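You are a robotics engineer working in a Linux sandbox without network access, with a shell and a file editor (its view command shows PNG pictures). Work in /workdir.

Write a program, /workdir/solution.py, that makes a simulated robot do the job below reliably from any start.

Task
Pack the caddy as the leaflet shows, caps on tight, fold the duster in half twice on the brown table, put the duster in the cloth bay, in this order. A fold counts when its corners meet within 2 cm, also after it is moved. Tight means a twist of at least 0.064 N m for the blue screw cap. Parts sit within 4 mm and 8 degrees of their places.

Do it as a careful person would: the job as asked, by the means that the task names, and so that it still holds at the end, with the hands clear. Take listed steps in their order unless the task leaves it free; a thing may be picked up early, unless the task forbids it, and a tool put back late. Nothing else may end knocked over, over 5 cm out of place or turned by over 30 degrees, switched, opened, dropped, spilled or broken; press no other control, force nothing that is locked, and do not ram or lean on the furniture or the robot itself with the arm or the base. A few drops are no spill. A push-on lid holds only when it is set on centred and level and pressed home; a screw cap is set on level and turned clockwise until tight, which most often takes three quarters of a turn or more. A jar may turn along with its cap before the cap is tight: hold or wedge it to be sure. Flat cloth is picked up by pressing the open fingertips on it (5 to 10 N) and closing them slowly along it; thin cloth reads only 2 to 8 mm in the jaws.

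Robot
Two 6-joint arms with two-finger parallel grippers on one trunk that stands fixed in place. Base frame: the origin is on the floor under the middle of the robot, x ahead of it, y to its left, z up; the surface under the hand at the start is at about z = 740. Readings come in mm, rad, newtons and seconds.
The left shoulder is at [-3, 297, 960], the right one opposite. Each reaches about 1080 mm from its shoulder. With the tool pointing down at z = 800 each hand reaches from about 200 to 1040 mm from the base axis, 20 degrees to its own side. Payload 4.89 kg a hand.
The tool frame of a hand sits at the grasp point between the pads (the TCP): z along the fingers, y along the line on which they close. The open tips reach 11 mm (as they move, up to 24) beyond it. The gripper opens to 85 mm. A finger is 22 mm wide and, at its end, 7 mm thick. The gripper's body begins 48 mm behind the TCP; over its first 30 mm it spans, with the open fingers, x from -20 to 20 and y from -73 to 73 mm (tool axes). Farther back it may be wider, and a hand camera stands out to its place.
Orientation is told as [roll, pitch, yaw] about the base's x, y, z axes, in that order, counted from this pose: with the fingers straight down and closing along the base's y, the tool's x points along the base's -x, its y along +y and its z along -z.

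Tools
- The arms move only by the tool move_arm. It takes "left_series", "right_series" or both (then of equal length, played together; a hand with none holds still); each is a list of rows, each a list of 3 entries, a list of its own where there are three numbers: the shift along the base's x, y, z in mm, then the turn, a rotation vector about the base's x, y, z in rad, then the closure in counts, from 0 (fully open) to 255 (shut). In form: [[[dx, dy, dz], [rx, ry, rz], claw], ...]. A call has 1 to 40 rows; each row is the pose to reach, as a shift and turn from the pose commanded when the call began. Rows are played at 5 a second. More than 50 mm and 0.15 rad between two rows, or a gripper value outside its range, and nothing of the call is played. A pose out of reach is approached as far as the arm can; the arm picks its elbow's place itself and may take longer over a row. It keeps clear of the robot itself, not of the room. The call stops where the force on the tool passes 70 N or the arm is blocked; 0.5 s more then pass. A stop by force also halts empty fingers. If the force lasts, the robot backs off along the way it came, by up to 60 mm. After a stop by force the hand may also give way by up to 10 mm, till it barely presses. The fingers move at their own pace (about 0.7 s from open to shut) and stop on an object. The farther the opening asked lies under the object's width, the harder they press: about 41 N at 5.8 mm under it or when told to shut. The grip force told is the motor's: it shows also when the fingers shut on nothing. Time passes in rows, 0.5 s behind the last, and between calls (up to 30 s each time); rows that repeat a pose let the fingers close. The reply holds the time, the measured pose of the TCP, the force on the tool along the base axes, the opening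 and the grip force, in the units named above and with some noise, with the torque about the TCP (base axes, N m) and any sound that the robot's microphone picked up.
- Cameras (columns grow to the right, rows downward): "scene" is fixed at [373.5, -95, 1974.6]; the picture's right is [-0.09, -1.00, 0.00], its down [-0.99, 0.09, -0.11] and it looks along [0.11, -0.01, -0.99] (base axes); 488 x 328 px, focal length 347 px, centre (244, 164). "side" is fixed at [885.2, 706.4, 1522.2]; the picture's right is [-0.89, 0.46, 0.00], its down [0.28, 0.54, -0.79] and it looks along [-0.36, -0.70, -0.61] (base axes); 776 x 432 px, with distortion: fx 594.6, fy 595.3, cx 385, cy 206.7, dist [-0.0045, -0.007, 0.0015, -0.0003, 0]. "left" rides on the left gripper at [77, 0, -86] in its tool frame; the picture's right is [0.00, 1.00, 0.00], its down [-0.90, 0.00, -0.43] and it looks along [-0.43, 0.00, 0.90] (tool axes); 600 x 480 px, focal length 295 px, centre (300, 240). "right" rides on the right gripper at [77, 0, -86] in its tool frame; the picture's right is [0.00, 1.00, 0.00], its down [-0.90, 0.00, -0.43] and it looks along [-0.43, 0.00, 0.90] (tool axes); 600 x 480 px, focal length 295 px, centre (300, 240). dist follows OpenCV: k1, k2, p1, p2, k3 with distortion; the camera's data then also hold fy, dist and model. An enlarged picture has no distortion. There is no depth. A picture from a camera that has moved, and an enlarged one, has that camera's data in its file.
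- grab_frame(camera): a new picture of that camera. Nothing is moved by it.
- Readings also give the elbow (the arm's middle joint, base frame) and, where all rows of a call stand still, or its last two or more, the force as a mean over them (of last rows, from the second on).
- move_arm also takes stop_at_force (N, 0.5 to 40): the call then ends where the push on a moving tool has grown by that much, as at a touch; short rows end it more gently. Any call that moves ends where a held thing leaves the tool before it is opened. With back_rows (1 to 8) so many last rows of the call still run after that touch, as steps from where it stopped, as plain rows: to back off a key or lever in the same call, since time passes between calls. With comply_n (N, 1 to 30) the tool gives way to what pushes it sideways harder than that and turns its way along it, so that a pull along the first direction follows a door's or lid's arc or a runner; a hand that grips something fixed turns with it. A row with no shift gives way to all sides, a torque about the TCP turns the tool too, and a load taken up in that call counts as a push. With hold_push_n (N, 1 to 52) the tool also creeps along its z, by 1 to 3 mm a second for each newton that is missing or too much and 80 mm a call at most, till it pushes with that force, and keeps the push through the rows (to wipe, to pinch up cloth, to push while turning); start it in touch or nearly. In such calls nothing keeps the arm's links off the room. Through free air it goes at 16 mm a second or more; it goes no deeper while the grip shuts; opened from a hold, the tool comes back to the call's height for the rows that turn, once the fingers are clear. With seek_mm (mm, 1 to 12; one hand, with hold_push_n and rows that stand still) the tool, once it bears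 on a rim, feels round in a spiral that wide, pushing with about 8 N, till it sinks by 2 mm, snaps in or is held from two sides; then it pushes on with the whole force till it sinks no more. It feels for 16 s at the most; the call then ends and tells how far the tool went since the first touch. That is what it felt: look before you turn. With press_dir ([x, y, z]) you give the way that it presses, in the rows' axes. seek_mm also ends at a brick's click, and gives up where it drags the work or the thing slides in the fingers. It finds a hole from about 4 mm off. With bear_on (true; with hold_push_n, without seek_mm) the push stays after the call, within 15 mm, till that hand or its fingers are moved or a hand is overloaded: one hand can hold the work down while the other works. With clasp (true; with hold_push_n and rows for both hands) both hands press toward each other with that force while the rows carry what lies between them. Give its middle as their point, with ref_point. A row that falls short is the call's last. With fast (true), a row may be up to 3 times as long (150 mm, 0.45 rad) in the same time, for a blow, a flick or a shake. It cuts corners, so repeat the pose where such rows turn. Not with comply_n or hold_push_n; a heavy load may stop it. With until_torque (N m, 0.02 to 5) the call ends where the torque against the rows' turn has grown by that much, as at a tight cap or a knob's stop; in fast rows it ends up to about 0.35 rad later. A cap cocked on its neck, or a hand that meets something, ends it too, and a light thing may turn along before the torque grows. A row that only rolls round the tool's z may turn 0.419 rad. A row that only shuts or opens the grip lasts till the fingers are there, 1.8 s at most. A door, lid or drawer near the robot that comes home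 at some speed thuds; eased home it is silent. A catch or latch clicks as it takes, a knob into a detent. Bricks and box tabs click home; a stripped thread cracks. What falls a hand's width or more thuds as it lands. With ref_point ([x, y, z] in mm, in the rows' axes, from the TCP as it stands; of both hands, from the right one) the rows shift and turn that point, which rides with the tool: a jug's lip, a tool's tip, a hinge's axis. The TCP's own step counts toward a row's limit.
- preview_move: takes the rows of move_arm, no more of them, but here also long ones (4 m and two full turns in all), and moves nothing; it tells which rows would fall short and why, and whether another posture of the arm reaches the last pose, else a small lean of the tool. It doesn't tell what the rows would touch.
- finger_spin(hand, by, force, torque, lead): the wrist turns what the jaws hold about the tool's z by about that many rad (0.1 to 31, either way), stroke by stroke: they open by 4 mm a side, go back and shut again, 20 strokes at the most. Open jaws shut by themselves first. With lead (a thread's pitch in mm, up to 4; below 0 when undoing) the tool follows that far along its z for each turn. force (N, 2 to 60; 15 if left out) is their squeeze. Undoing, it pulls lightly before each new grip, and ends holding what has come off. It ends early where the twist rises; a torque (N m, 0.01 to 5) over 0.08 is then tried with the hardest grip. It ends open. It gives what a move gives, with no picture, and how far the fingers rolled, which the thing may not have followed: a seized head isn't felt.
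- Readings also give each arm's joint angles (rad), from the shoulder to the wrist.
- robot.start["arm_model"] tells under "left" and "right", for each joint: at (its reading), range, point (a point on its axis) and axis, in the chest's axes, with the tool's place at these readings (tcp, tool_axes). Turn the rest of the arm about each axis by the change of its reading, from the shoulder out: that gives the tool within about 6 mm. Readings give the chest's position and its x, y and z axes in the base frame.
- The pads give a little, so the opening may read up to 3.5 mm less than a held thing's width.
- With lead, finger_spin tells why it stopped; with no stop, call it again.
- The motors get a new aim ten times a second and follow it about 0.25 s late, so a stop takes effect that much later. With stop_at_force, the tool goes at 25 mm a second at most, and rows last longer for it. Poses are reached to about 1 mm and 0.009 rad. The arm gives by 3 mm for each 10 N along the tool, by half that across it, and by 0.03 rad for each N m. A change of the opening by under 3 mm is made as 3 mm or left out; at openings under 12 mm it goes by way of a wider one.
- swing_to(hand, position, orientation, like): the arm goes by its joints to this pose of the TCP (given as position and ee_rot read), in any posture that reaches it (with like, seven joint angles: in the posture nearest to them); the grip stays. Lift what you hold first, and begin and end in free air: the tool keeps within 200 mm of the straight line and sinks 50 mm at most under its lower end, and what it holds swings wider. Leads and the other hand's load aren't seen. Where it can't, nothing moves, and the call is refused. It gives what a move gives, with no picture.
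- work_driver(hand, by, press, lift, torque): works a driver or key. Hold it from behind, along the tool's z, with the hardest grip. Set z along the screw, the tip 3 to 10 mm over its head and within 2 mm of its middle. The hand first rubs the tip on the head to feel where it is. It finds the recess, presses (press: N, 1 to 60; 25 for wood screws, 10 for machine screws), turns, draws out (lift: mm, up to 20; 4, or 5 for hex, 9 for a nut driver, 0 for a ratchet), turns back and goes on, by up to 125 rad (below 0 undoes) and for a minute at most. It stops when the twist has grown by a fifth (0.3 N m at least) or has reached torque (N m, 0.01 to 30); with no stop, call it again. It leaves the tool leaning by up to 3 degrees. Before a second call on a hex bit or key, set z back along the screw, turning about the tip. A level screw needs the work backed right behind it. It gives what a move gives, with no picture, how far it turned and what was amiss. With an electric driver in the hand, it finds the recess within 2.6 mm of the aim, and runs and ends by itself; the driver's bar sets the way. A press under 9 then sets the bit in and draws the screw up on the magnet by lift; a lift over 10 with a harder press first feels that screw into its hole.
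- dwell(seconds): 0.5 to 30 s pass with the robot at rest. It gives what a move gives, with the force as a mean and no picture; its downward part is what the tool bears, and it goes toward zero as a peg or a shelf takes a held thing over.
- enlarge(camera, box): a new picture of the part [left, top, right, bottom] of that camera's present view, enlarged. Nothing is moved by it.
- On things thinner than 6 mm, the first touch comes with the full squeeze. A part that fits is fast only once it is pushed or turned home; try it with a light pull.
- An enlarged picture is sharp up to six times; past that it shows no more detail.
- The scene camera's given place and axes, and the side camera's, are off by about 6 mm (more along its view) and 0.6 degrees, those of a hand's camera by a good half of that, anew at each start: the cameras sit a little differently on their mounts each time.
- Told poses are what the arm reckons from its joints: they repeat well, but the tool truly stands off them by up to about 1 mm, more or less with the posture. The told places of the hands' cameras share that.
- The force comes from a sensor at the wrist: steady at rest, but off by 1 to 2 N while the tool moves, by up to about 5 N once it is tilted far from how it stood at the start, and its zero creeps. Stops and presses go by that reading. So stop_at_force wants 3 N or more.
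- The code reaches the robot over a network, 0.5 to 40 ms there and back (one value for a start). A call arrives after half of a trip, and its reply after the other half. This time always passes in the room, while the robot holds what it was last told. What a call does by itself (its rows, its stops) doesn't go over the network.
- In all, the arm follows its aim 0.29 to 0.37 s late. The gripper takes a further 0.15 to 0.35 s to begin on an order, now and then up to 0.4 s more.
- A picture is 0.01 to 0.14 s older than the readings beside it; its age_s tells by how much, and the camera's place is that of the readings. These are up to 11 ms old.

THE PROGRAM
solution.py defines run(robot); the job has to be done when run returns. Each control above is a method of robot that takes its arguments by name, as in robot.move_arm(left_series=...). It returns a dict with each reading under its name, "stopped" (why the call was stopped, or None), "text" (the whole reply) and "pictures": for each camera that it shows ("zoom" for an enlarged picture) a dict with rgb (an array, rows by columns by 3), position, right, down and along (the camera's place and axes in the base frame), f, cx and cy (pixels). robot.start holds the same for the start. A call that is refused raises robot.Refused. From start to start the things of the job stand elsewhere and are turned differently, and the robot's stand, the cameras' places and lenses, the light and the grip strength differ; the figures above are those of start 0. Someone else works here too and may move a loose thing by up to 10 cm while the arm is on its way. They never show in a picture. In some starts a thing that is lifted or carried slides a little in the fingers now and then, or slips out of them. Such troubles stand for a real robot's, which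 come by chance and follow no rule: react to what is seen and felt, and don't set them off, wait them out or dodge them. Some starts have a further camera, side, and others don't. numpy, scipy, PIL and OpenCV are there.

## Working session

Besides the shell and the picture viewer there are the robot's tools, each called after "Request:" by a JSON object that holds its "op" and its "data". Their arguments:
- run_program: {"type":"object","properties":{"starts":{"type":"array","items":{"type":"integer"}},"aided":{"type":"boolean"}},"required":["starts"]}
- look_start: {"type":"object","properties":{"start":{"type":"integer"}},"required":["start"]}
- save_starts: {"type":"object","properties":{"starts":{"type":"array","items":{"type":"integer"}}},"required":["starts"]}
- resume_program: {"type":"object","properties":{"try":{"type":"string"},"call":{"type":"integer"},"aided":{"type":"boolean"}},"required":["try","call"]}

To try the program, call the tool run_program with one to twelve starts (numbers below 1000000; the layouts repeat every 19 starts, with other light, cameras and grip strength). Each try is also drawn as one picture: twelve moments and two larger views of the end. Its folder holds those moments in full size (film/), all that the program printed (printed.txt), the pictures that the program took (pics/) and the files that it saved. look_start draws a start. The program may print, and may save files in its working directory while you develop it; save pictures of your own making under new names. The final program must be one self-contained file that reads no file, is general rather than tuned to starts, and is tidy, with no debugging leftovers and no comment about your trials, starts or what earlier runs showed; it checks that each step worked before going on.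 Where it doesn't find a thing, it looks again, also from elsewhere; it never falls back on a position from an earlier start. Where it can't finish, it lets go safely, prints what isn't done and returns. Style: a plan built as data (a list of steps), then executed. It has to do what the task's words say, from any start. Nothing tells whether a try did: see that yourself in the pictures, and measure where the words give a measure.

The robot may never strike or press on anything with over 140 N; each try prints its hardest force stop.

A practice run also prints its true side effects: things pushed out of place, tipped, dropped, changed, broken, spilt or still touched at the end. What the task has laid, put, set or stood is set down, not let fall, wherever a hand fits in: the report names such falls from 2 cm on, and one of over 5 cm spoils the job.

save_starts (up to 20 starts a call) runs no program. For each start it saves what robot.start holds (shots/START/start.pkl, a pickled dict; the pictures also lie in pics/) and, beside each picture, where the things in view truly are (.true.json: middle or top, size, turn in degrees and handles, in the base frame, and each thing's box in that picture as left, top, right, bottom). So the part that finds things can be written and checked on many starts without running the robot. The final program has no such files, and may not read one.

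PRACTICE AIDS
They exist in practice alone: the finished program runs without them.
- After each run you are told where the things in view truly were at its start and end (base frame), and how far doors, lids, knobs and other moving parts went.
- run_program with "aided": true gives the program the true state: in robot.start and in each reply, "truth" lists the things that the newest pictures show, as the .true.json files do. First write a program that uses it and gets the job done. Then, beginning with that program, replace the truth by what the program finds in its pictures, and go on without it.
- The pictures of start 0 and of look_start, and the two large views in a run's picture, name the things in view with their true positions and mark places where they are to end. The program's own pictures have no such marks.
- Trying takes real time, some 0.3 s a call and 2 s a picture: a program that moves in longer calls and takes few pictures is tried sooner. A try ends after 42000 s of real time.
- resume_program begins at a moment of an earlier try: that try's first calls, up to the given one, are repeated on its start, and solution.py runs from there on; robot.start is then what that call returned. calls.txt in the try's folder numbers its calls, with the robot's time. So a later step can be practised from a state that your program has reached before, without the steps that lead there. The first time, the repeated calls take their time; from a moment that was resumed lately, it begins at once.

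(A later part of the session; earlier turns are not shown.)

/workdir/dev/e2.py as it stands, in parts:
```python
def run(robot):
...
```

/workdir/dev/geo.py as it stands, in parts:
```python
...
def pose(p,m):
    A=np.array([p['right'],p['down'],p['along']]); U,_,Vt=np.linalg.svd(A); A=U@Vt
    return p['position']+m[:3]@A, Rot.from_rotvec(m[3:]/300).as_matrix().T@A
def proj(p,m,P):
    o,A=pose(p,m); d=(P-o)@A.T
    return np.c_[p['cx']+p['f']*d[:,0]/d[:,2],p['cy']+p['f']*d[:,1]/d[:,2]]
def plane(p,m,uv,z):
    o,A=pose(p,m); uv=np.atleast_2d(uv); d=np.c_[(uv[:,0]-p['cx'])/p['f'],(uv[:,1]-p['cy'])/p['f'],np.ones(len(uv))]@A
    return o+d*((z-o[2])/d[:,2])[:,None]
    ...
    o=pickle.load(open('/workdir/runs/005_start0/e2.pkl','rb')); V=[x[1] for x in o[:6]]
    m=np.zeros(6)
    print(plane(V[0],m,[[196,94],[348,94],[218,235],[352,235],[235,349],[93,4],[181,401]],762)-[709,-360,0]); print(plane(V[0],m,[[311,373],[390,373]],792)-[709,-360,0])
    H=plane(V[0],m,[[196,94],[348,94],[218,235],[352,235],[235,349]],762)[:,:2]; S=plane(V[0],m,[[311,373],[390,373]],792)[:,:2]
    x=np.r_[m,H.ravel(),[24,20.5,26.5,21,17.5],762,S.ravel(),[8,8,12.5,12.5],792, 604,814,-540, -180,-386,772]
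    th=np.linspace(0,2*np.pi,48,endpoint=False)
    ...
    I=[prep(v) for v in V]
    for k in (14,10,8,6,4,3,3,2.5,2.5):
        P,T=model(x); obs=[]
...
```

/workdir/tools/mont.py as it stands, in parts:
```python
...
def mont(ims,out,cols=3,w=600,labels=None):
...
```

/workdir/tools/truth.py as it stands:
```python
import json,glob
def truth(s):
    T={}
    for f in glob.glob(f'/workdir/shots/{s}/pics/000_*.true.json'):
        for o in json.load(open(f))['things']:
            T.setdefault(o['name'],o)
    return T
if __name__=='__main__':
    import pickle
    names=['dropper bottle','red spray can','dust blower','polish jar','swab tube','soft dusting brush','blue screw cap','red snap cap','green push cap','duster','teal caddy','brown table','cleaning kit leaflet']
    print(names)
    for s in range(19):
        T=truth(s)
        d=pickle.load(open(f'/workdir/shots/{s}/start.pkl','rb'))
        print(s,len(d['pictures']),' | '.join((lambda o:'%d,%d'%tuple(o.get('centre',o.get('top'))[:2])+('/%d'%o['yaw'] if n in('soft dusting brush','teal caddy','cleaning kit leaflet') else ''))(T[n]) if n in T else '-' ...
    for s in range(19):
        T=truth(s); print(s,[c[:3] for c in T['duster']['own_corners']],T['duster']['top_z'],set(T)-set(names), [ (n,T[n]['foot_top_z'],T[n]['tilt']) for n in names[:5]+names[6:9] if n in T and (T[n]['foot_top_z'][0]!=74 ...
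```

View /workdir/view/a.png

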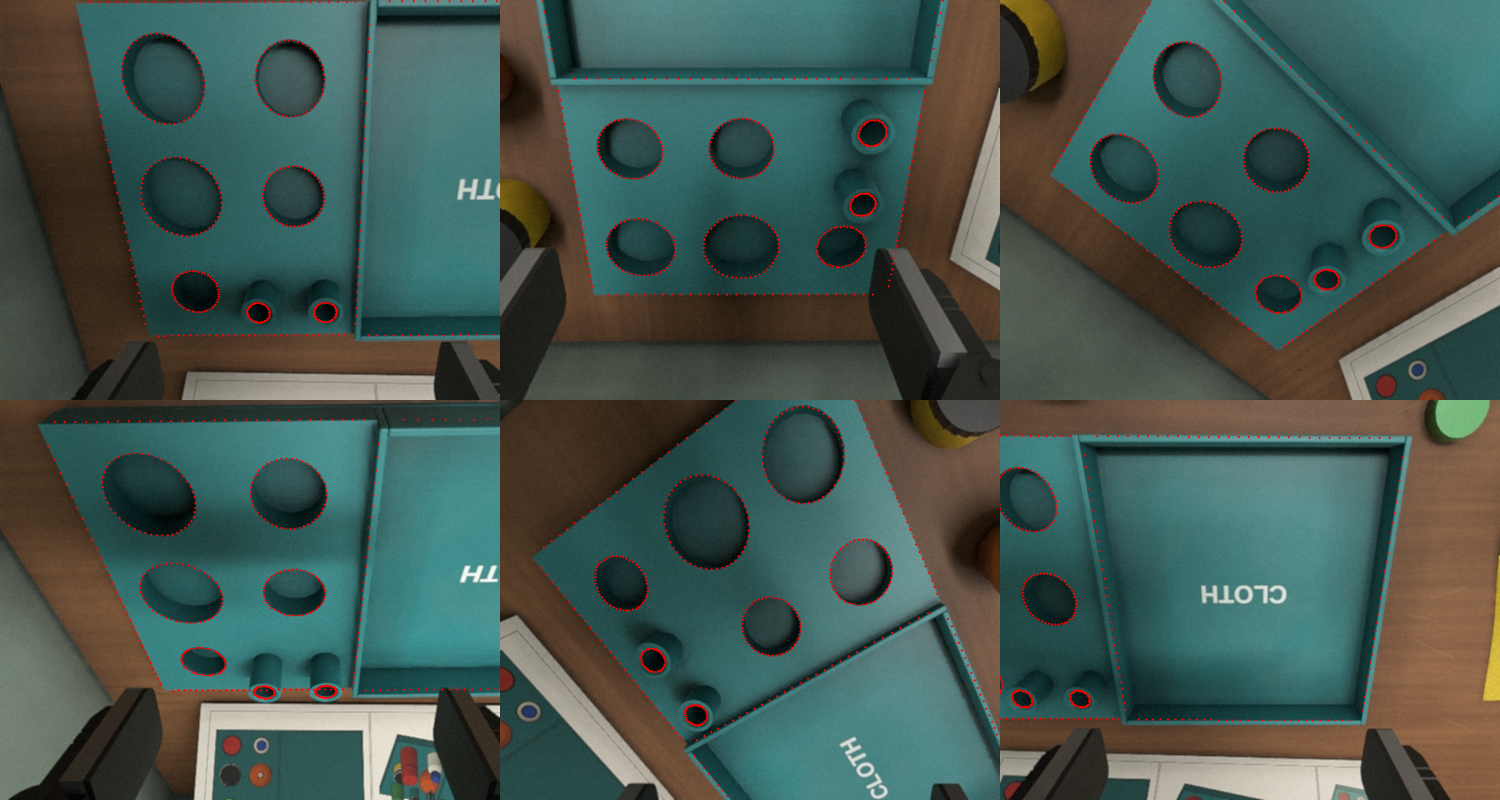

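```bash
cd /workdir; sed -i 's/\[8,8,12.5,12.5\],792, 604,814,-540, -180,-386,772\]/[7.4,7.4,12.3,12.3],790, 603.3,814,-541, -181,-386,770]/; s/m=np.zeros(6)/m=np.array([4.52,1.05,-3.65,.28,1.05,.85])/; s/for k in (14,10,8,6,4,3,3,2.5,2.5)/for k in (4,3,3,2.5,2.5,2,2)/; s/\[24,20.5,26.5,21,17.5\],762/[23.15,19.65,25.6,19.6,16.55],762.7/' dev/geo.py; python3 dev/geo.py | tail -10
cat > dev/prof.py <<'E'
import sys; sys.path.insert(0,'/workdir/dev')
from geo import *
o=pickle.load(open('/workdir/runs/005_start0/e2.pkl','rb')); m=np.load('/workdir/dev/m0.npy')
# rectify on the vertical plane through the axis facing the camera; draw rings for guessed profile
def overlay(p,c,prof,z0=740):
    im=cv2.resize(p['rgb'],None,fx=1.5,fy=1.5,interpolation=cv2.INTER_CUBIC); im=(255*(im/255.)**.7).astype(np.uint8)
    th=np.linspace(0,2*np.pi,60)
    for z,r in prof:
        for u in proj(p,m,np.c_[c[0]+r*np.cos(th),c[1]+r*np.sin(th),np.full(60,z0+z)])*1.5: cv2.circle(im,(int(u[0]),int(u[1])),1,(0,255,255),-1)
    return im
def tri(obs):
    A=np.zeros((3,3));b=np.zeros(3)
    for p,uv in obs:
        oo,_=pose(p,m); d=plane(p,m,uv,0)[0]-oo; d/=np.linalg.norm(d); M=np.eye(3)-np.outer(d,d); A+=M;b+=M@oo
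    return np.linalg.solve(A,b)
def ringfit(p,c,pts):
    """z,r of the ring through image points, axis known"""
    f=lambda x:np.linalg.norm(plane(p,m,pts,740+x[0])[:,:2]-c,axis=1)-x[1]
    return least_squares(f,[50,10]).x
P=[x[1] for x in o]
if __name__=='__main__':
    print('bottle tip',tri([(P[6],(294,367)),(P[7],(530,349)),(P[14],(199,247))]))
    print('can tip',tri([(P[6],(48,414)),(P[7],(289,396))]))
    print('blower tip',plane(P[8],m,(264,411),852))
E
python3 dev/prof.py
```

```text
2 0.20949039296577618 [ 4.32  1.08 -3.54  0.26  1.17  1.07]
centre [ 708.48 -362.61]
holes [[ -67.65 -138.2 ]
 [ -67.82  -66.13]
 [   0.35 -137.99]
 [   0.1   -65.96]
 [  68.32 -137.73]] [ 23.13  19.63  25.56  19.57  16.55 762.89]
sock [[ 70.04 -89.51]
 [ 70.02 -45.63]] [  7.45   7.37  10.91  11.36 789.87]
[-105.14  105.14] [-178.4   178.4   -23.57] 771.8438683550618
bottle tip [ 525.73 -175.37  825.86]
can tip [ 282.08 -295.62 1000.42]
blower tip [[ 546.52 -386.4   852.  ]]
```

```bash
cd /workdir; cat > dev/colstat.py <<'E'
import sys; sys.path.insert(0,'/workdir/dev'); sys.path.insert(0,'/workdir/tools')
from geo import *
from truth import truth
from collections import defaultdict
S=defaultdict(list)
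def side(o,c,z,r,p):
    d=p['position'][:2]-np.array(c[:2]); d/=np.linalg.norm(d); return [c[0]+r*d[0],c[1]+r*d[1],740+z]
for s in range(19):
    T=truth(s); d=pickle.load(open(f'/workdir/shots/{s}/start.pkl','rb'))
    bay=np.array(T['cloth bay']['top']); cad=bay+[0,-77,0]
    for cam in ('right','left','scene'):
        p=d['pictures'][cam]; c=lambda n:T[n]['centre']
        pts={'redcap':[c('red snap cap')[:2]+[771]],'greencap':[c('green push cap')[:2]+[756]],'bluecap':[c('blue screw cap')[:2]+[761]],
         'blower':[side(0,c('dust blower'),66,18,p)],'bottle':[side(0,c('dropper bottle'),64,11,p)],'jarlid':[c('polish jar')[:2]+[788]],
         'bluebrush':[np.add(c('soft dusting brush'),[0,20,6])],'blackbrush':[np.add(c('stiff flux brush'),[0,20,6])],
         'duster':[np.add(c('duster'),[a,b,0]) for a in(-100,100) for b in(-100,100)],'caddy':[cad+[a,b,18] for a in(-34,34) for b in (-104,)]+[bay+[a,b,0] for a in(-50,50) for b in (-50,50)],
         'table':[np.r_[cad[:2]+[a,b],740] for a,b in((-295,-220),(-295,0),(-295,300),(60,200),(0,-215))]}
        if cam!='scene': pts.update({'can':[side(0,c('red spray can'),z,22,p) for z in (15,40,70)],'tube':[side(0,c('swab tube'),z,16,p) for z in (15,50)],'jar':[side(0,c('polish jar'),12,25,p)],'bottleside':[side(0,c('dropper bottle'),z,19,p) for z in (15,45)]})
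        for k,P in pts.items():
            for u,v in proj(p,np.zeros(6),np.array(P,float)):
                if 2<u<p['rgb'].shape[1]-2 and 2<v<(285 if cam!='scene' else 325): S[k].append(np.median(p['rgb'][int(v)-1:int(v)+2,int(u)-1:int(u)+2].reshape(-1,3),0))
import matplotlib
E
python3 -c "import matplotlib" 2>&1; sed -i '$d' dev/colstat.py; cat >> dev/colstat.py <<'E'
for k,v in S.items():
    h=cv2.cvtColor(np.array(v,np.float32)[None]/255,cv2.COLOR_RGB2HSV)[0]; h[:,0]=(h[:,0]+60)%360-60
    print(k.ljust(11),len(v),'H',np.percentile(h[:,0],[8,25,50,75,92]).round(),'S',np.percentile(h[:,1],[8,25,50,75,92]),'V',np.percentile(h[:,2],[8,50,92]))
E
python3 dev/colstat.py
```

```text
Traceback (most recent call last):
  File "<string>", line 1, in <module>
    import matplotlib
ModuleNotFoundError: No module named 'matplotlib'
redcap      47 H [1. 2. 3. 4. 5.] S [0.47 0.53 0.59 0.68 0.72] V [0.63 0.75 0.98]
greencap    40 H [113. 122. 126. 130. 134.] S [0.3  0.34 0.39 0.42 0.45] V [0.54 0.67 0.88]
blower      33 H [22. 22. 23. 23. 24.] S [0.79 0.81 0.83 0.84 0.86] V [0.46 0.66 0.77]
bottle      47 H [ 27.  42.  49.  73. 120.] S [0.03 0.05 0.07 0.1  0.19] V [0.49 0.77 0.9 ]
jarlid      28 H [  2.  39.  90. 180. 212.] S [0.02 0.03 0.05 0.08 0.14] V [0.16 0.21 0.27]
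bluebrush   35 H [ 21. 216. 219. 222. 234.] S [0.19 0.32 0.4  0.48 0.52] V [0.31 0.57 0.93]
blackbrush  34 H [ 21.  28.  34.  60. 202.] S [0.03 0.06 0.19 0.32 0.39] V [0.15 0.27 0.42]
caddy       175 H [177. 180. 182. 185. 187.] S [0.41 0.47 0.52 0.57 0.6 ] V [0.4  0.47 0.54]
table       169 H [22. 23. 25. 27. 30.] S [0.32 0.39 0.42 0.46 0.5 ] V [0.28 0.43 0.65]
can         74 H [ 4.  4.  5.  7. 10.] S [0.51 0.78 0.81 0.83 0.86] V [0.25 0.37 0.52]
tube        25 H [ 99. 110. 115. 120. 123.] S [0.39 0.45 0.47 0.49 0.52] V [0.2  0.29 0.38]
jar         12 H [32. 39. 41. 42. 45.] S [0.66 0.69 0.79 0.83 0.87] V [0.29 0.35 0.44]
bottleside  63 H [23. 29. 36. 45. 61.] S [0.07 0.12 0.16 0.25 0.38] V [0.33 0.47 0.63]
bluecap     46 H [218. 222. 223. 225. 242.] S [0.25 0.42 0.56 0.63 0.68] V [0.39 0.7  0.89]
duster      144 H [46. 47. 48. 50. 58.] S [0.6  0.72 0.75 0.77 0.79] V [0.49 0.67 0.81]
```

```bash
cd /workdir; mkdir -p src; cat > src/10_base.py <<'E'
"""Pack the cleaning caddy as its leaflet shows, fold the duster twice and lay it in the cloth bay.

Lengths are in mm, forces in N, angles in rad unless a name says otherwise. The job is the list PLAN
at the end of this file; run() works through it, and every step checks its own result.
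"""
import itertools
import math
from dataclasses import dataclass, field

import cv2
import numpy as np
from scipy.spatial.transform import Rotation

EX, EY, EZ = np.eye(3)
DOWN = np.diag([-1.0, 1.0, -1.0])  # tool axes with the fingers down, closing along y
TABLE_Z = 740.0                    # nominal height of the table; the survey measures it


class Failed(Exception):
    """A step did not work out."""


# ------------------------------------------------------------------------------------ geometry

def unit(v):
    v = np.asarray(v, float)
    return v / np.maximum(np.linalg.norm(v, axis=-1, keepdims=True), 1e-12)


def norm(v):
    return float(np.linalg.norm(v))


def turn(rotvec):
    return Rotation.from_rotvec(rotvec).as_matrix()


def rotvec(matrix):
    return Rotation.from_matrix(matrix).as_rotvec()


def swing(a, b):
    """The shortest rotation that takes direction a to direction b."""
    axis = np.cross(a, b)
    return turn(unit(axis) * math.atan2(norm(axis), np.dot(a, b)))


def degrees_between(a, b):
    return math.degrees(math.atan2(norm(np.cross(a, b)), np.dot(a, b)))


def tool_axes(yaw_deg, lean_deg=0.0):
    """Tool pointing down, leaned about its closing line, then turned about the vertical."""
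    return turn(EZ * math.radians(yaw_deg)) @ turn(EY * math.radians(lean_deg)) @ DOWN


@dataclass
class Pose:
    p: np.ndarray
    R: np.ndarray = field(default_factory=lambda: np.eye(3))

    def __matmul__(self, other):
        return Pose(self.p + self.R @ other.p, self.R @ other.R)

    @property
    def axis(self):
        return self.R[:, 2]

    def inverse(self):
        return Pose(-self.R.T @ self.p, self.R.T)

    def out(self, points):
        return np.asarray(points, float) @ self.R.T + self.p

    def into(self, points):
        return (np.asarray(points, float) - self.p) @ self.R

    def shifted(self, by):
        return Pose(self.p + by, self.R)

    def raised(self, by):
        return self.shifted(EZ * by)

    def turned(self, matrix, pivot):
        return Pose(pivot + matrix @ (self.p - pivot), matrix @ self.R)


def box_distance(points, low, high):
    """Signed distance of points from an axis-parallel box."""
    q = np.maximum(np.subtract(low, points), np.subtract(points, high))
    return np.linalg.norm(np.maximum(q, 0), axis=-1) + np.minimum(q.max(axis=-1), 0)


def circle(centre, radius, count):
    """Points and tangents of a level circle."""
    a = np.linspace(0, 2 * math.pi, count, endpoint=False)
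    c, s, zero = np.cos(a), np.sin(a), np.zeros(count)
    return np.c_[c, s, zero] * radius + centre, np.c_[-s, c, zero]


def line(a, b, count):
    """Points and tangents of a straight edge, short of its ends."""
    a, b = np.array(a, float), np.array(b, float)
    return a + (np.arange(count)[:, None] + 0.5) / count * (b - a), np.tile(unit(b - a), (count, 1))


def stack(curves):
    return np.vstack([c[0] for c in curves]), np.vstack([c[1] for c in curves])

E
cat > src/20_shapes.py <<'E'

# -------------------------------------------------------------------------------------- shapes

class Lathe:
    """A round part. Its outline lists (height, radius, colour of the band that begins there, sharp edge)."""

    def __init__(self, *outline):
        rows = [(0.0, 0.0, outline[0][2], False), *outline, (outline[-1][0], 0.0, None, False)]
        self.z, self.r = (np.array([row[i] for row in rows], float) for i in (0, 1))
        self.colours, self.sharp = [row[2] for row in rows[:-1]], [row[3] for row in rows]
        self.dz, self.dr = np.diff(self.z), np.diff(self.r)
        self.height, self.radius = self.z[-1], self.r.max()
        self.skin = self._skin()

    def _skin(self):
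        """Points spread over the coloured surface, with their normals, areas and colours."""
        points, normals, areas, colours = [], [], [], []
        for i, colour in enumerate(self.colours):
            length = math.hypot(self.dz[i], self.dr[i])
            if colour is None or length < 2.5:
                continue
            rings = max(1, round(length / 11))
            for t in (np.arange(rings) + 0.5) / rings:
                radius = self.r[i] + t * self.dr[i]
                count = max(6, round(radius * 0.7))
                ring, _ = circle(np.zeros(3), 1.0, count)
                points.append(ring * radius * 0.92 + EZ * (self.z[i] + t * self.dz[i]))
                normals.append((ring * self.dz[i] - EZ * self.dr[i]) / length)
                areas += [radius * length / rings / count] * count
                colours += [colour] * count
        return np.vstack(points), np.vstack(normals), np.array(areas), np.array(colours)

    def radius_at(self, z):
        return np.interp(z, self.z + np.arange(len(self.z)) * 1e-6, self.r, left=-1.0, right=-1.0)

    def distance(self, points):
        """Signed distance of points (in the part's frame) from its surface."""
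        rho, z = np.hypot(points[..., 0], points[..., 1]), points[..., 2]
        nearest = np.full(z.shape, np.inf)
        for z0, r0, dz, dr in zip(self.z, self.r, self.dz, self.dr):
            t = np.clip(((z - z0) * dz + (rho - r0) * dr) / (dz * dz + dr * dr), 0, 1)
            nearest = np.minimum(nearest, np.hypot(z - z0 - t * dz, rho - r0 - t * dr))
        return np.where(rho < self.radius_at(z), -nearest, nearest)

    def hides(self, points, eye, margin):
        """Which points lie behind the part (grown by margin) as seen from eye."""
        ray = eye - points
        closest = np.clip((EZ * self.height / 2 - points) * unit(ray), -1e9, 1e9).sum(axis=1)
        span = math.hypot(self.height / 2, self.radius) + 2
        start, end = np.maximum(closest - span, 1.0), np.maximum(closest + span, 1.0)
        steps = start[:, None] + (end - start)[:, None] * np.linspace(0, 1, 48) ** 1.3
        probe = points[:, None] + unit(ray)[:, None] * steps[..., None]
        radius = self.radius_at(probe[..., 2])
        return ((radius > 0) & (np.hypot(probe[..., 0], probe[..., 1]) < radius + margin)).any(axis=1)

    def contour(self, eye):
        """Points and tangents of the edges that show from eye."""
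        rho, azimuth = max(math.hypot(eye[0], eye[1]), 1e-6), math.atan2(eye[1], eye[0])
        curves = []
        for i in np.flatnonzero(self.dz > 2):
            cosine = (self.r[i] + self.dr[i] / self.dz[i] * (eye[2] - self.z[i])) / rho
            for sign in (-1, 1) if abs(cosine) < 1 else ():
                a = azimuth + sign * math.acos(cosine)
                ends = [(self.r[j] * math.cos(a), self.r[j] * math.sin(a), self.z[j]) for j in (i, i + 1)]
                curves.append(line(*ends, max(2, int(self.dz[i] / 2))))
        for i in range(1, len(self.z) - 1):
            points, tangents = circle(EZ * self.z[i], self.r[i], int(np.clip(self.r[i] * 3, 20, 64)))
            outward = points[:, :2] @ eye[:2] / self.r[i] - self.r[i]
            below, above = (self.dz[j] * outward - self.dr[j] * (eye[2] - self.z[i]) > 0 for j in (i - 1, i))
            keep = (below | above) if self.sharp[i] else (below ^ above)
            curves.append((points[keep], tangents[keep]))
        points, tangents = stack(curves)
        keep = ~self.hides(points, eye, -0.4)
        return points[keep], tangents[keep]


class Caddy:
    """The caddy in its own frame: origin on the table under its middle, y toward the cloth bay."""
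    HALF_X, HALF_Y, DIVIDE_Y = 105.0, 180.0, -26.0
    BAY_Z, DECK_Z, RIM_Z, SOCKET_Z = 6.0, 24.0, 33.0, 52.0
    WALL = 4.0
    BAY = np.array([0.0, 77.0, BAY_Z])
    #         name: (x, y, radius, height of the mouth, height of the floor)
    SEATS = {
        "far right": (68.0, -140.0, 16.6, DECK_Z, 6.0),
        "middle right": (0.0, -140.0, 25.6, DECK_Z, 6.0),
        "middle left": (0.0, -68.0, 19.6, DECK_Z, 6.0),
        "near right": (-68.0, -140.0, 23.1, DECK_Z, 6.0),
        "near left": (-68.0, -68.0, 19.6, DECK_Z, 6.0),
        "right socket": (70.0, -92.0, 7.5, SOCKET_Z, 6.0),
        "left socket": (70.0, -48.0, 7.5, SOCKET_Z, 6.0),
    }
    SOCKET_RADIUS = 11.5

    def contour(self, eye):
        x, y, d = self.HALF_X, self.HALF_Y, self.DIVIDE_Y
        curves = [circle(np.array([sx, sy, mouth]), r, int(2 * r + 12)) for sx, sy, r, mouth, _ in self.SEATS.values()]
        curves.append(line((-x, -y, self.DECK_Z), (x, -y, self.DECK_Z), 36))
        curves += [line((s, -y, self.DECK_Z), (s, d - 12, self.DECK_Z), 24) for s in (-x, x)]
        points, tangents = stack(curves)
        keep = ~self.hides(points + EZ, eye, 0.5) | (points[:, 2] > self.RIM_Z)
        return points[keep], tangents[keep]

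    def hides(self, points, eye, margin):
        ray = unit(eye - points)
        probe = points[:, None] + ray[:, None] * np.arange(1.0, 70.0, 2.0)[:, None]
        return (self.distance(probe) < margin).any(axis=1)

    def distance(self, points):
        x, y, d, t = self.HALF_X, self.HALF_Y, self.DIVIDE_Y, self.WALL
        boxes = [((-x, -y, 0), (x, d, self.DECK_Z)), ((-x, d, 0), (x, y, self.BAY_Z)),
                 ((-x, d, 0), (x, d + t, self.RIM_Z)), ((-x, y - t, 0), (x, y, self.RIM_Z)),
                 ((-x, d, 0), (t - x, y, self.RIM_Z)), ((x - t, d, 0), (x, y, self.RIM_Z))]
        nearest = np.min([box_distance(points, *box) for box in boxes], axis=0)
        for sx, sy, _, mouth, _ in self.SEATS.values():
            if mouth > self.DECK_Z:
                side = np.hypot(points[..., 0] - sx, points[..., 1] - sy) - self.SOCKET_RADIUS
                nearest = np.minimum(nearest, np.maximum(side, points[..., 2] - mouth))
        return nearest


SHAPES = {
    "swab tube": Lathe((0, 16, "green", 0), (62, 16, None, 1), (62, 14, "green", 0), (72, 14, None, 1),
                       (72, 12, None, 0), (77, 12, "grey", 0)),
    "polish jar": Lathe((0, 25, "yellow", 0), (36, 25, "dark", 1), (48, 25.3, "dark", 1)),
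    "dust blower": Lathe((0, 19, "orange", 0), (22, 19, "orange", 0), (36, 25, "orange", 0), (50, 27, "orange", 0),
                         (64, 24, "orange", 0), (76, 14, "orange", 0), (82, 4, None, 1), (112, 1.8, None, 0)),
    "spray can": Lathe((0, 22.5, "red", 0), (80, 22.5, None, 1), (82, 22.5, "grey", 1), (82, 19.5, "grey", 0),
                       (87, 19.5, "grey", 1), (97, 7, None, 0), (97, 4.5, None, 0), (106, 4.5, "grey", 1)),
    "dropper bottle": Lathe((0, 19, "grey", 0), (58, 19, "grey", 1), (68, 13, "grey", 0), (72, 8, "grey", 0),
                            (82, 7.5, "grey", 0), (82, 3, None, 0), (90, 3, None, 0)),
    "green cap": Lathe((0, 17, "green", 0), (16, 17, "green", 1)),
    "red cap": Lathe((0, 22, "red", 0), (31, 22, "red", 1)),
    "blue cap": Lathe((0, 12, "blue", 0), (19, 12, "blue", 0), (21, 10.5, "blue", 1)),
    "black brush": Lathe((0, 7, "dark", 0), (91, 7, "grey", 1), (111, 7.3, "dark", 1), (140, 8, None, 0)),
    "blue brush": Lathe((0, 7, "blue", 0), (91, 7, "grey", 1), (111, 7.3, None, 1), (140, 10.5, None, 0)),
}

E
cat > src/30_vision.py <<'E'

# -------------------------------------------------------------------------------------- vision

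#          name: (hue range in degrees, saturation range, brightness range)
COLOURS = {
    "red": ((-25, 13), (0.36, 1.0), (0.10, 1.0)),
    "orange": ((12, 33), (0.68, 1.0), (0.12, 1.0)),
    "yellow": ((34, 68), (0.42, 1.0), (0.12, 1.0)),
    "green": ((85, 152), (0.20, 1.0), (0.08, 1.0)),
    "teal": ((162, 200), (0.25, 1.0), (0.08, 1.0)),
    "blue": ((204, 275), (0.20, 1.0), (0.08, 1.0)),
    "brown": ((10, 38), (0.22, 0.66), (0.12, 1.0)),
    "grey": ((-60, 300), (0.0, 0.26), (0.24, 1.0)),
    "dark": ((-60, 300), (0.0, 0.34), (0.0, 0.34)),
}
MOUNT_ARM = 300.0  # a mount's turn is kept as the shift that it makes at this distance


class View:
    """A picture with its camera; mount corrects the camera's told place (shift and turn, own axes)."""

    def __init__(self, picture, mount=np.zeros(6), hand=None, opening=None):
        self.rgb = np.ascontiguousarray(picture["rgb"], np.uint8)
        self.height, self.width = self.rgb.shape[:2]
        axes = np.array([picture["right"], picture["down"], picture["along"]], float).T
        self.told = Pose(np.array(picture["position"], float), Rotation.from_matrix(axes).as_matrix())
        self.focal = np.array([picture["f"], picture.get("fy", picture["f"])], float)
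        self.centre = np.array([picture["cx"], picture["cy"]], float)
        self.hand, self.opening = hand, opening
        self.tones = cv2.GaussianBlur(np.sqrt(self.rgb.astype(np.float32) + 10), (0, 0), 1.0)
        self.hsv = cv2.cvtColor(cv2.GaussianBlur(self.rgb.astype(np.float32) / 255, (0, 0), 0.8), cv2.COLOR_RGB2HSV)
        self.masks = {}
        self.remount(mount)

    def remount(self, mount):
        self.camera = self.told @ Pose(mount[:3], turn(mount[3:] / MOUNT_ARM))
        self.eye = self.camera.p

    def project(self, points):
        local = self.camera.into(points)
        return self.centre + self.focal * local[..., :2] / np.maximum(local[..., 2:], 1.0)

    def on_level(self, pixels, z):
        """Where the rays of pixels meet the level z."""
        flat = (np.asarray(pixels, float) - self.centre) / self.focal
        rays = np.concatenate([flat, np.ones(flat.shape[:-1] + (1,))], axis=-1) @ self.camera.R.T
        return self.eye + rays * (z - self.eye[2]) / np.minimum(rays[..., 2:], -1e-3)

    def mask(self, colour):
        if colour not in self.masks:
            values = ((self.hsv[..., 0] + 60) % 360 - 60, self.hsv[..., 1], self.hsv[..., 2])
            self.masks[colour] = np.all([(v >= a) & (v <= b) for v, (a, b) in zip(values, COLOURS[colour])], axis=0)
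        return self.masks[colour]

    def shows(self, colour, points):
        u, v = np.moveaxis(self.project(points), -1, 0)
        return self.mask(colour)[np.clip(v, 0, self.height - 1).astype(int), np.clip(u, 0, self.width - 1).astype(int)]

    def sees(self, points, others=()):
        """Which points are in the picture and hidden neither by the gripper nor by other things."""
        pixels = self.project(points)
        seen = ((pixels > 3) & (pixels < (self.width - 3, self.height - 3))).all(axis=-1)
        if self.hand is not None:
            eye, ends = self.hand.into(self.eye), self.hand.into(points)
            for low, high in gripper_boxes(self.opening):
                with np.errstate(divide="ignore", invalid="ignore"):
                    a, b = (low - eye) / (ends - eye), (high - eye) / (ends - eye)
                enter, leave = np.minimum(a, b).max(axis=-1), np.maximum(a, b).min(axis=-1)
                seen &= ~((enter < leave) & (enter < 1) & (leave > 0))
        for shape, pose in others:
            seen &= ~shape.hides(pose.into(points), pose.into(self.eye), 1.0)
        return seen


def finger_reach(opening):
    """How far the fingertips stand beyond the TCP."""
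    return math.sqrt(57.15 ** 2 - (opening / 2 - 5.5) ** 2) - 32.8


def gripper_boxes(opening):
    """Boxes in the tool frame that cover what the hand's camera sees of its own gripper."""
    h, t = opening / 2, finger_reach(opening)
    half = [((-13, h - 1.5, t - 42), (13, h + 12, t + 1.5)), ((-18, h, t - 60), (18, h + 30, t - 34)),
            ((-21, 0, -110), (21, 75, min(-45.0, t - 52)))]
    mirrored = [((low[0], -high[1], low[2]), (high[0], -low[1], high[2])) for low, high in half]
    return [(np.array(low, float), np.array(high, float)) for low, high in half + mirrored]


class Edges:
    """The edge strength in a picture across a predicted contour, and how the contour moves with a pose."""
    STEP = 0.5

    def __init__(self, view, points, tangents, twists, pivot, reach_px):
        self.pixels = view.project(points)
        along = unit(view.project(points + 0.1 * tangents) - self.pixels)
        self.normals = np.c_[along[:, 1], -along[:, 0]]
        moved = points + 0.01 * (twists[:, None, :3] + np.cross(twists[:, None, 3:], points - pivot))
        self.gain = ((view.project(moved) - self.pixels) * self.normals).sum(axis=-1).T / 0.01
        offsets = np.arange(-math.ceil(reach_px) - 2, math.ceil(reach_px) + 2.01, self.STEP)
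        tones = 0
        for side in (-1.5, 0.0, 1.5):
            at = (self.pixels + side * along - 0.5)[:, None] + offsets[:, None] * self.normals[:, None]
            tones = tones + cv2.remap(view.tones, at.astype(np.float32), None, cv2.INTER_LINEAR,
                                      borderMode=cv2.BORDER_REPLICATE) / 3
        self.strength = np.linalg.norm(tones[:, 2:] - tones[:, :-2], axis=2)
        self.offsets = offsets[1:-1]

    def votes(self, moves):
        """For each trial move of the pose, how much of the contour then lies on edges."""
        index = np.rint((moves @ self.gain.T - self.offsets[0]) / self.STEP).astype(int)
        wide = cv2.dilate(np.minimum(self.strength, 0.7).astype(np.float32), np.ones((1, 5), np.uint8))
        return wide[np.arange(len(wide)), np.clip(index, 0, len(self.offsets) - 1)].sum(axis=1)

    def nearest(self, reach_px):
        """Offset in pixels of the likeliest edge at each point, and whether there is one."""
        s, rows = self.strength, np.arange(len(self.strength))
        peaks = np.where((s[:, 1:-1] >= s[:, :-2]) & (s[:, 1:-1] >= s[:, 2:]), s[:, 1:-1], 0)
        i = np.argmax(peaks * np.exp(-0.5 * (self.offsets[1:-1] / reach_px * 1.3) ** 2), axis=1) + 1
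        a, b, c = s[rows, i - 1], s[rows, i], s[rows, i + 1]
        fraction = np.clip(0.5 * (a - c) / np.minimum(a - 2 * b + c, -1e-6), -1, 1)
        return self.offsets[i] + self.STEP * fraction, peaks[rows, i - 1] > 0.14


def robust_step(gain, offsets, scale_px, prior_weight, prior_offset):
    """Least squares that gives little weight to stray edges."""
    step = np.zeros(gain.shape[1])
    for scale in (3 * scale_px, 2 * scale_px, scale_px, scale_px, scale_px):
        weight = 1 / (1 + ((offsets - gain @ step) / scale) ** 2) ** 2
        normal = (gain.T * weight) @ gain + np.diag(prior_weight)
        step = np.linalg.solve(normal, (gain.T * weight) @ offsets - prior_weight * prior_offset)
    return step


def slide(direction, span, doubt=None):
    """A freedom of a fit: shift along a direction, searched over +-span."""
    return np.r_[direction, 0, 0, 0], span, doubt or max(span, 3.0)


def tip(axis, span_deg, doubt_deg=None):
    """A freedom of a fit: turn about an axis through the pivot, searched over +-span_deg."""
    return np.r_[0, 0, 0, np.radians(axis)], span_deg, doubt_deg or max(span_deg, 2.0)


def visible_contour(view, shape, pose, others):
    points, tangents = shape.contour(pose.into(view.eye))
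    points, tangents = pose.out(points), tangents @ pose.R.T
    seen = view.sees(points, others)
    return points[seen], tangents[seen]


def fit(views, shape, pose, freedoms, others=(), pivot=None):
    """Fit a shape's contour to pictures. Gives the pose and the share of the contour that lies on edges."""
    twists, spans, doubts = (np.array(column, float) for column in zip(*freedoms))
    pivot_local = np.zeros(3) if pivot is None else pose.into(pivot)
    total, quality = np.zeros(len(twists)), 0.0
    for reach_px in (None, None, 4.0, 2.5, 2.0):
        centre, edges = pose.out(pivot_local), []
        for view in views:
            points, tangents = visible_contour(view, shape, pose, others)
            if len(points) >= 8:
                px_per_mm = view.focal[0] / max(view.camera.into(centre)[2], 30.0)
                reach = reach_px or min(4 + 1.2 * norm(spans) * px_per_mm, 160)
                edges.append(Edges(view, points, tangents, twists, centre, reach))
        if not edges:
            return pose, 0.0
        gain = np.vstack([e.gain for e in edges])
        if reach_px is None:
            halves = np.minimum(spans * np.abs(gain).mean(axis=0) / 1.2, 24 if (spans > 0).sum() < 3 else 9)
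            ticks = [np.linspace(-s, s, 2 * math.ceil(h) + 1) if h > 0 else [0.0] for s, h in zip(spans, halves)]
            moves = np.array(list(itertools.product(*ticks)))
            nearness = 1 - 0.03 * ((moves / np.maximum(spans, 1e-6)) ** 2).sum(axis=1)
            step = moves[np.argmax(sum(e.votes(moves) for e in edges) * nearness)]
            spans = spans * 0.3
        else:
            offsets, found = (np.concatenate(column) for column in zip(*(e.nearest(reach_px) for e in edges)))
            step = robust_step(gain[found], offsets[found], reach_px / 2, 4 / doubts ** 2, total)
            quality = float(np.mean(found & (np.abs(offsets - gain @ step) < 1.5)))
            total += step
        twist = step @ twists
        pose = pose.turned(turn(twist[3:]), centre).shifted(twist[:3])
    return pose, quality


def colour_match(views, shape, feet, R, others=()):
    """How well a part with its foot at each of these places agrees with the colours, and how much of it shows."""
    points, normals, areas, colours = shape.skin
    points, normals = feet[:, None] + points @ R.T, normals @ R.T
    hit, seen, whole = np.zeros(points.shape[:2]), np.zeros(points.shape[:2]), np.zeros(len(feet))
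    for view in views:
        facing = np.maximum((unit(view.eye - points) * normals).sum(axis=-1), 0) * areas
        weight = facing * view.sees(points.reshape(-1, 3), others).reshape(facing.shape)
        seen += weight
        whole += facing.sum(axis=1)
        for colour in set(colours):
            band = colours == colour
            hit[:, band] += weight[:, band] * view.shows(colour, points[:, band])
    # Each colour has to show for itself, however small its band.
    bands = [(hit[:, colours == c].sum(axis=1), seen[:, colours == c].sum(axis=1)) for c in set(colours)]
    score = sum(h / np.sqrt(s + 1e-6) for h, s in bands) / sum(np.sqrt(s + 1e-6) for _, s in bands)
    return score, seen.sum(axis=1) / whole

E
cat > dev/prof.py <<'E'
import sys,pickle; sys.path.insert(0,'/workdir/tools'); from mont import mont
exec(''.join(open('/workdir/src/'+f).read() for f in ('10_base.py','20_shapes.py','30_vision.py')))
np.set_printoptions(precision=2,suppress=True,linewidth=160)
def draw(v,items,scale=1.0):
    im=cv2.resize(v.rgb,None,fx=scale,fy=scale,interpolation=cv2.INTER_CUBIC); im=(255*(im/255.)**.75).astype(np.uint8)
    for sh,po in items:
        for u in v.project(visible_contour(v,sh,po,())[0])*scale: cv2.circle(im,(int(u[0]),int(u[1])),1,(0,255,255),-1)
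    return im
if __name__=='__main__':
    o=pickle.load(open('/workdir/runs/005_start0/e2.pkl','rb')); m=np.load('/workdir/dev/m0.npy')
    V=[View(x[1],m) for x in o[:15]]
    for v in V[6:]: print(v.eye)
    ims=[]
    for n,c,idx in (('dropper bottle',(524,-175),(6,14)),('spray can',(521,-246),(7,)),('dust blower',(550,-386),(8,)),('polish jar',(549,-483),(9,)),('swab tube',(526,-563),(10,))):
        po,q=fit([V[i] for i in idx],SHAPES[n],Pose(np.array([*c,738.])),[slide(EX,4),slide(EY,4)]); print(n,po.p,q)
        ims+=[draw(V[i],[(SHAPES[n],po)]) for i in idx]
    mont(ims,'/workdir/view/a.png',3,600)
E
python3 dev/prof.py
```

```text
[ 281.76 -295.68 1000.63]
[ 281.76 -295.68 1000.63]
[ 281.76 -295.68 1000.63]
[ 281.76 -295.68 1000.63]
[ 281.76 -295.68 1000.63]
[ 402.97 -416.68  938.37]
[ 393.25 -215.16  988.64]
[ 393.25 -215.16  988.64]
[ 393.25 -215.16  988.64]
dropper bottle [ 523.16 -176.    738.  ] 0.5036231884057971
spray can [ 520.92 -246.82  738.  ] 0.6263345195729537
dust blower [ 546.02 -386.65  738.  ] 0.5608465608465608
polish jar [ 549.38 -485.49  738.  ] 0.7965116279069767
swab tube [ 526.65 -565.23  738.  ] 0.5675675675675675
```

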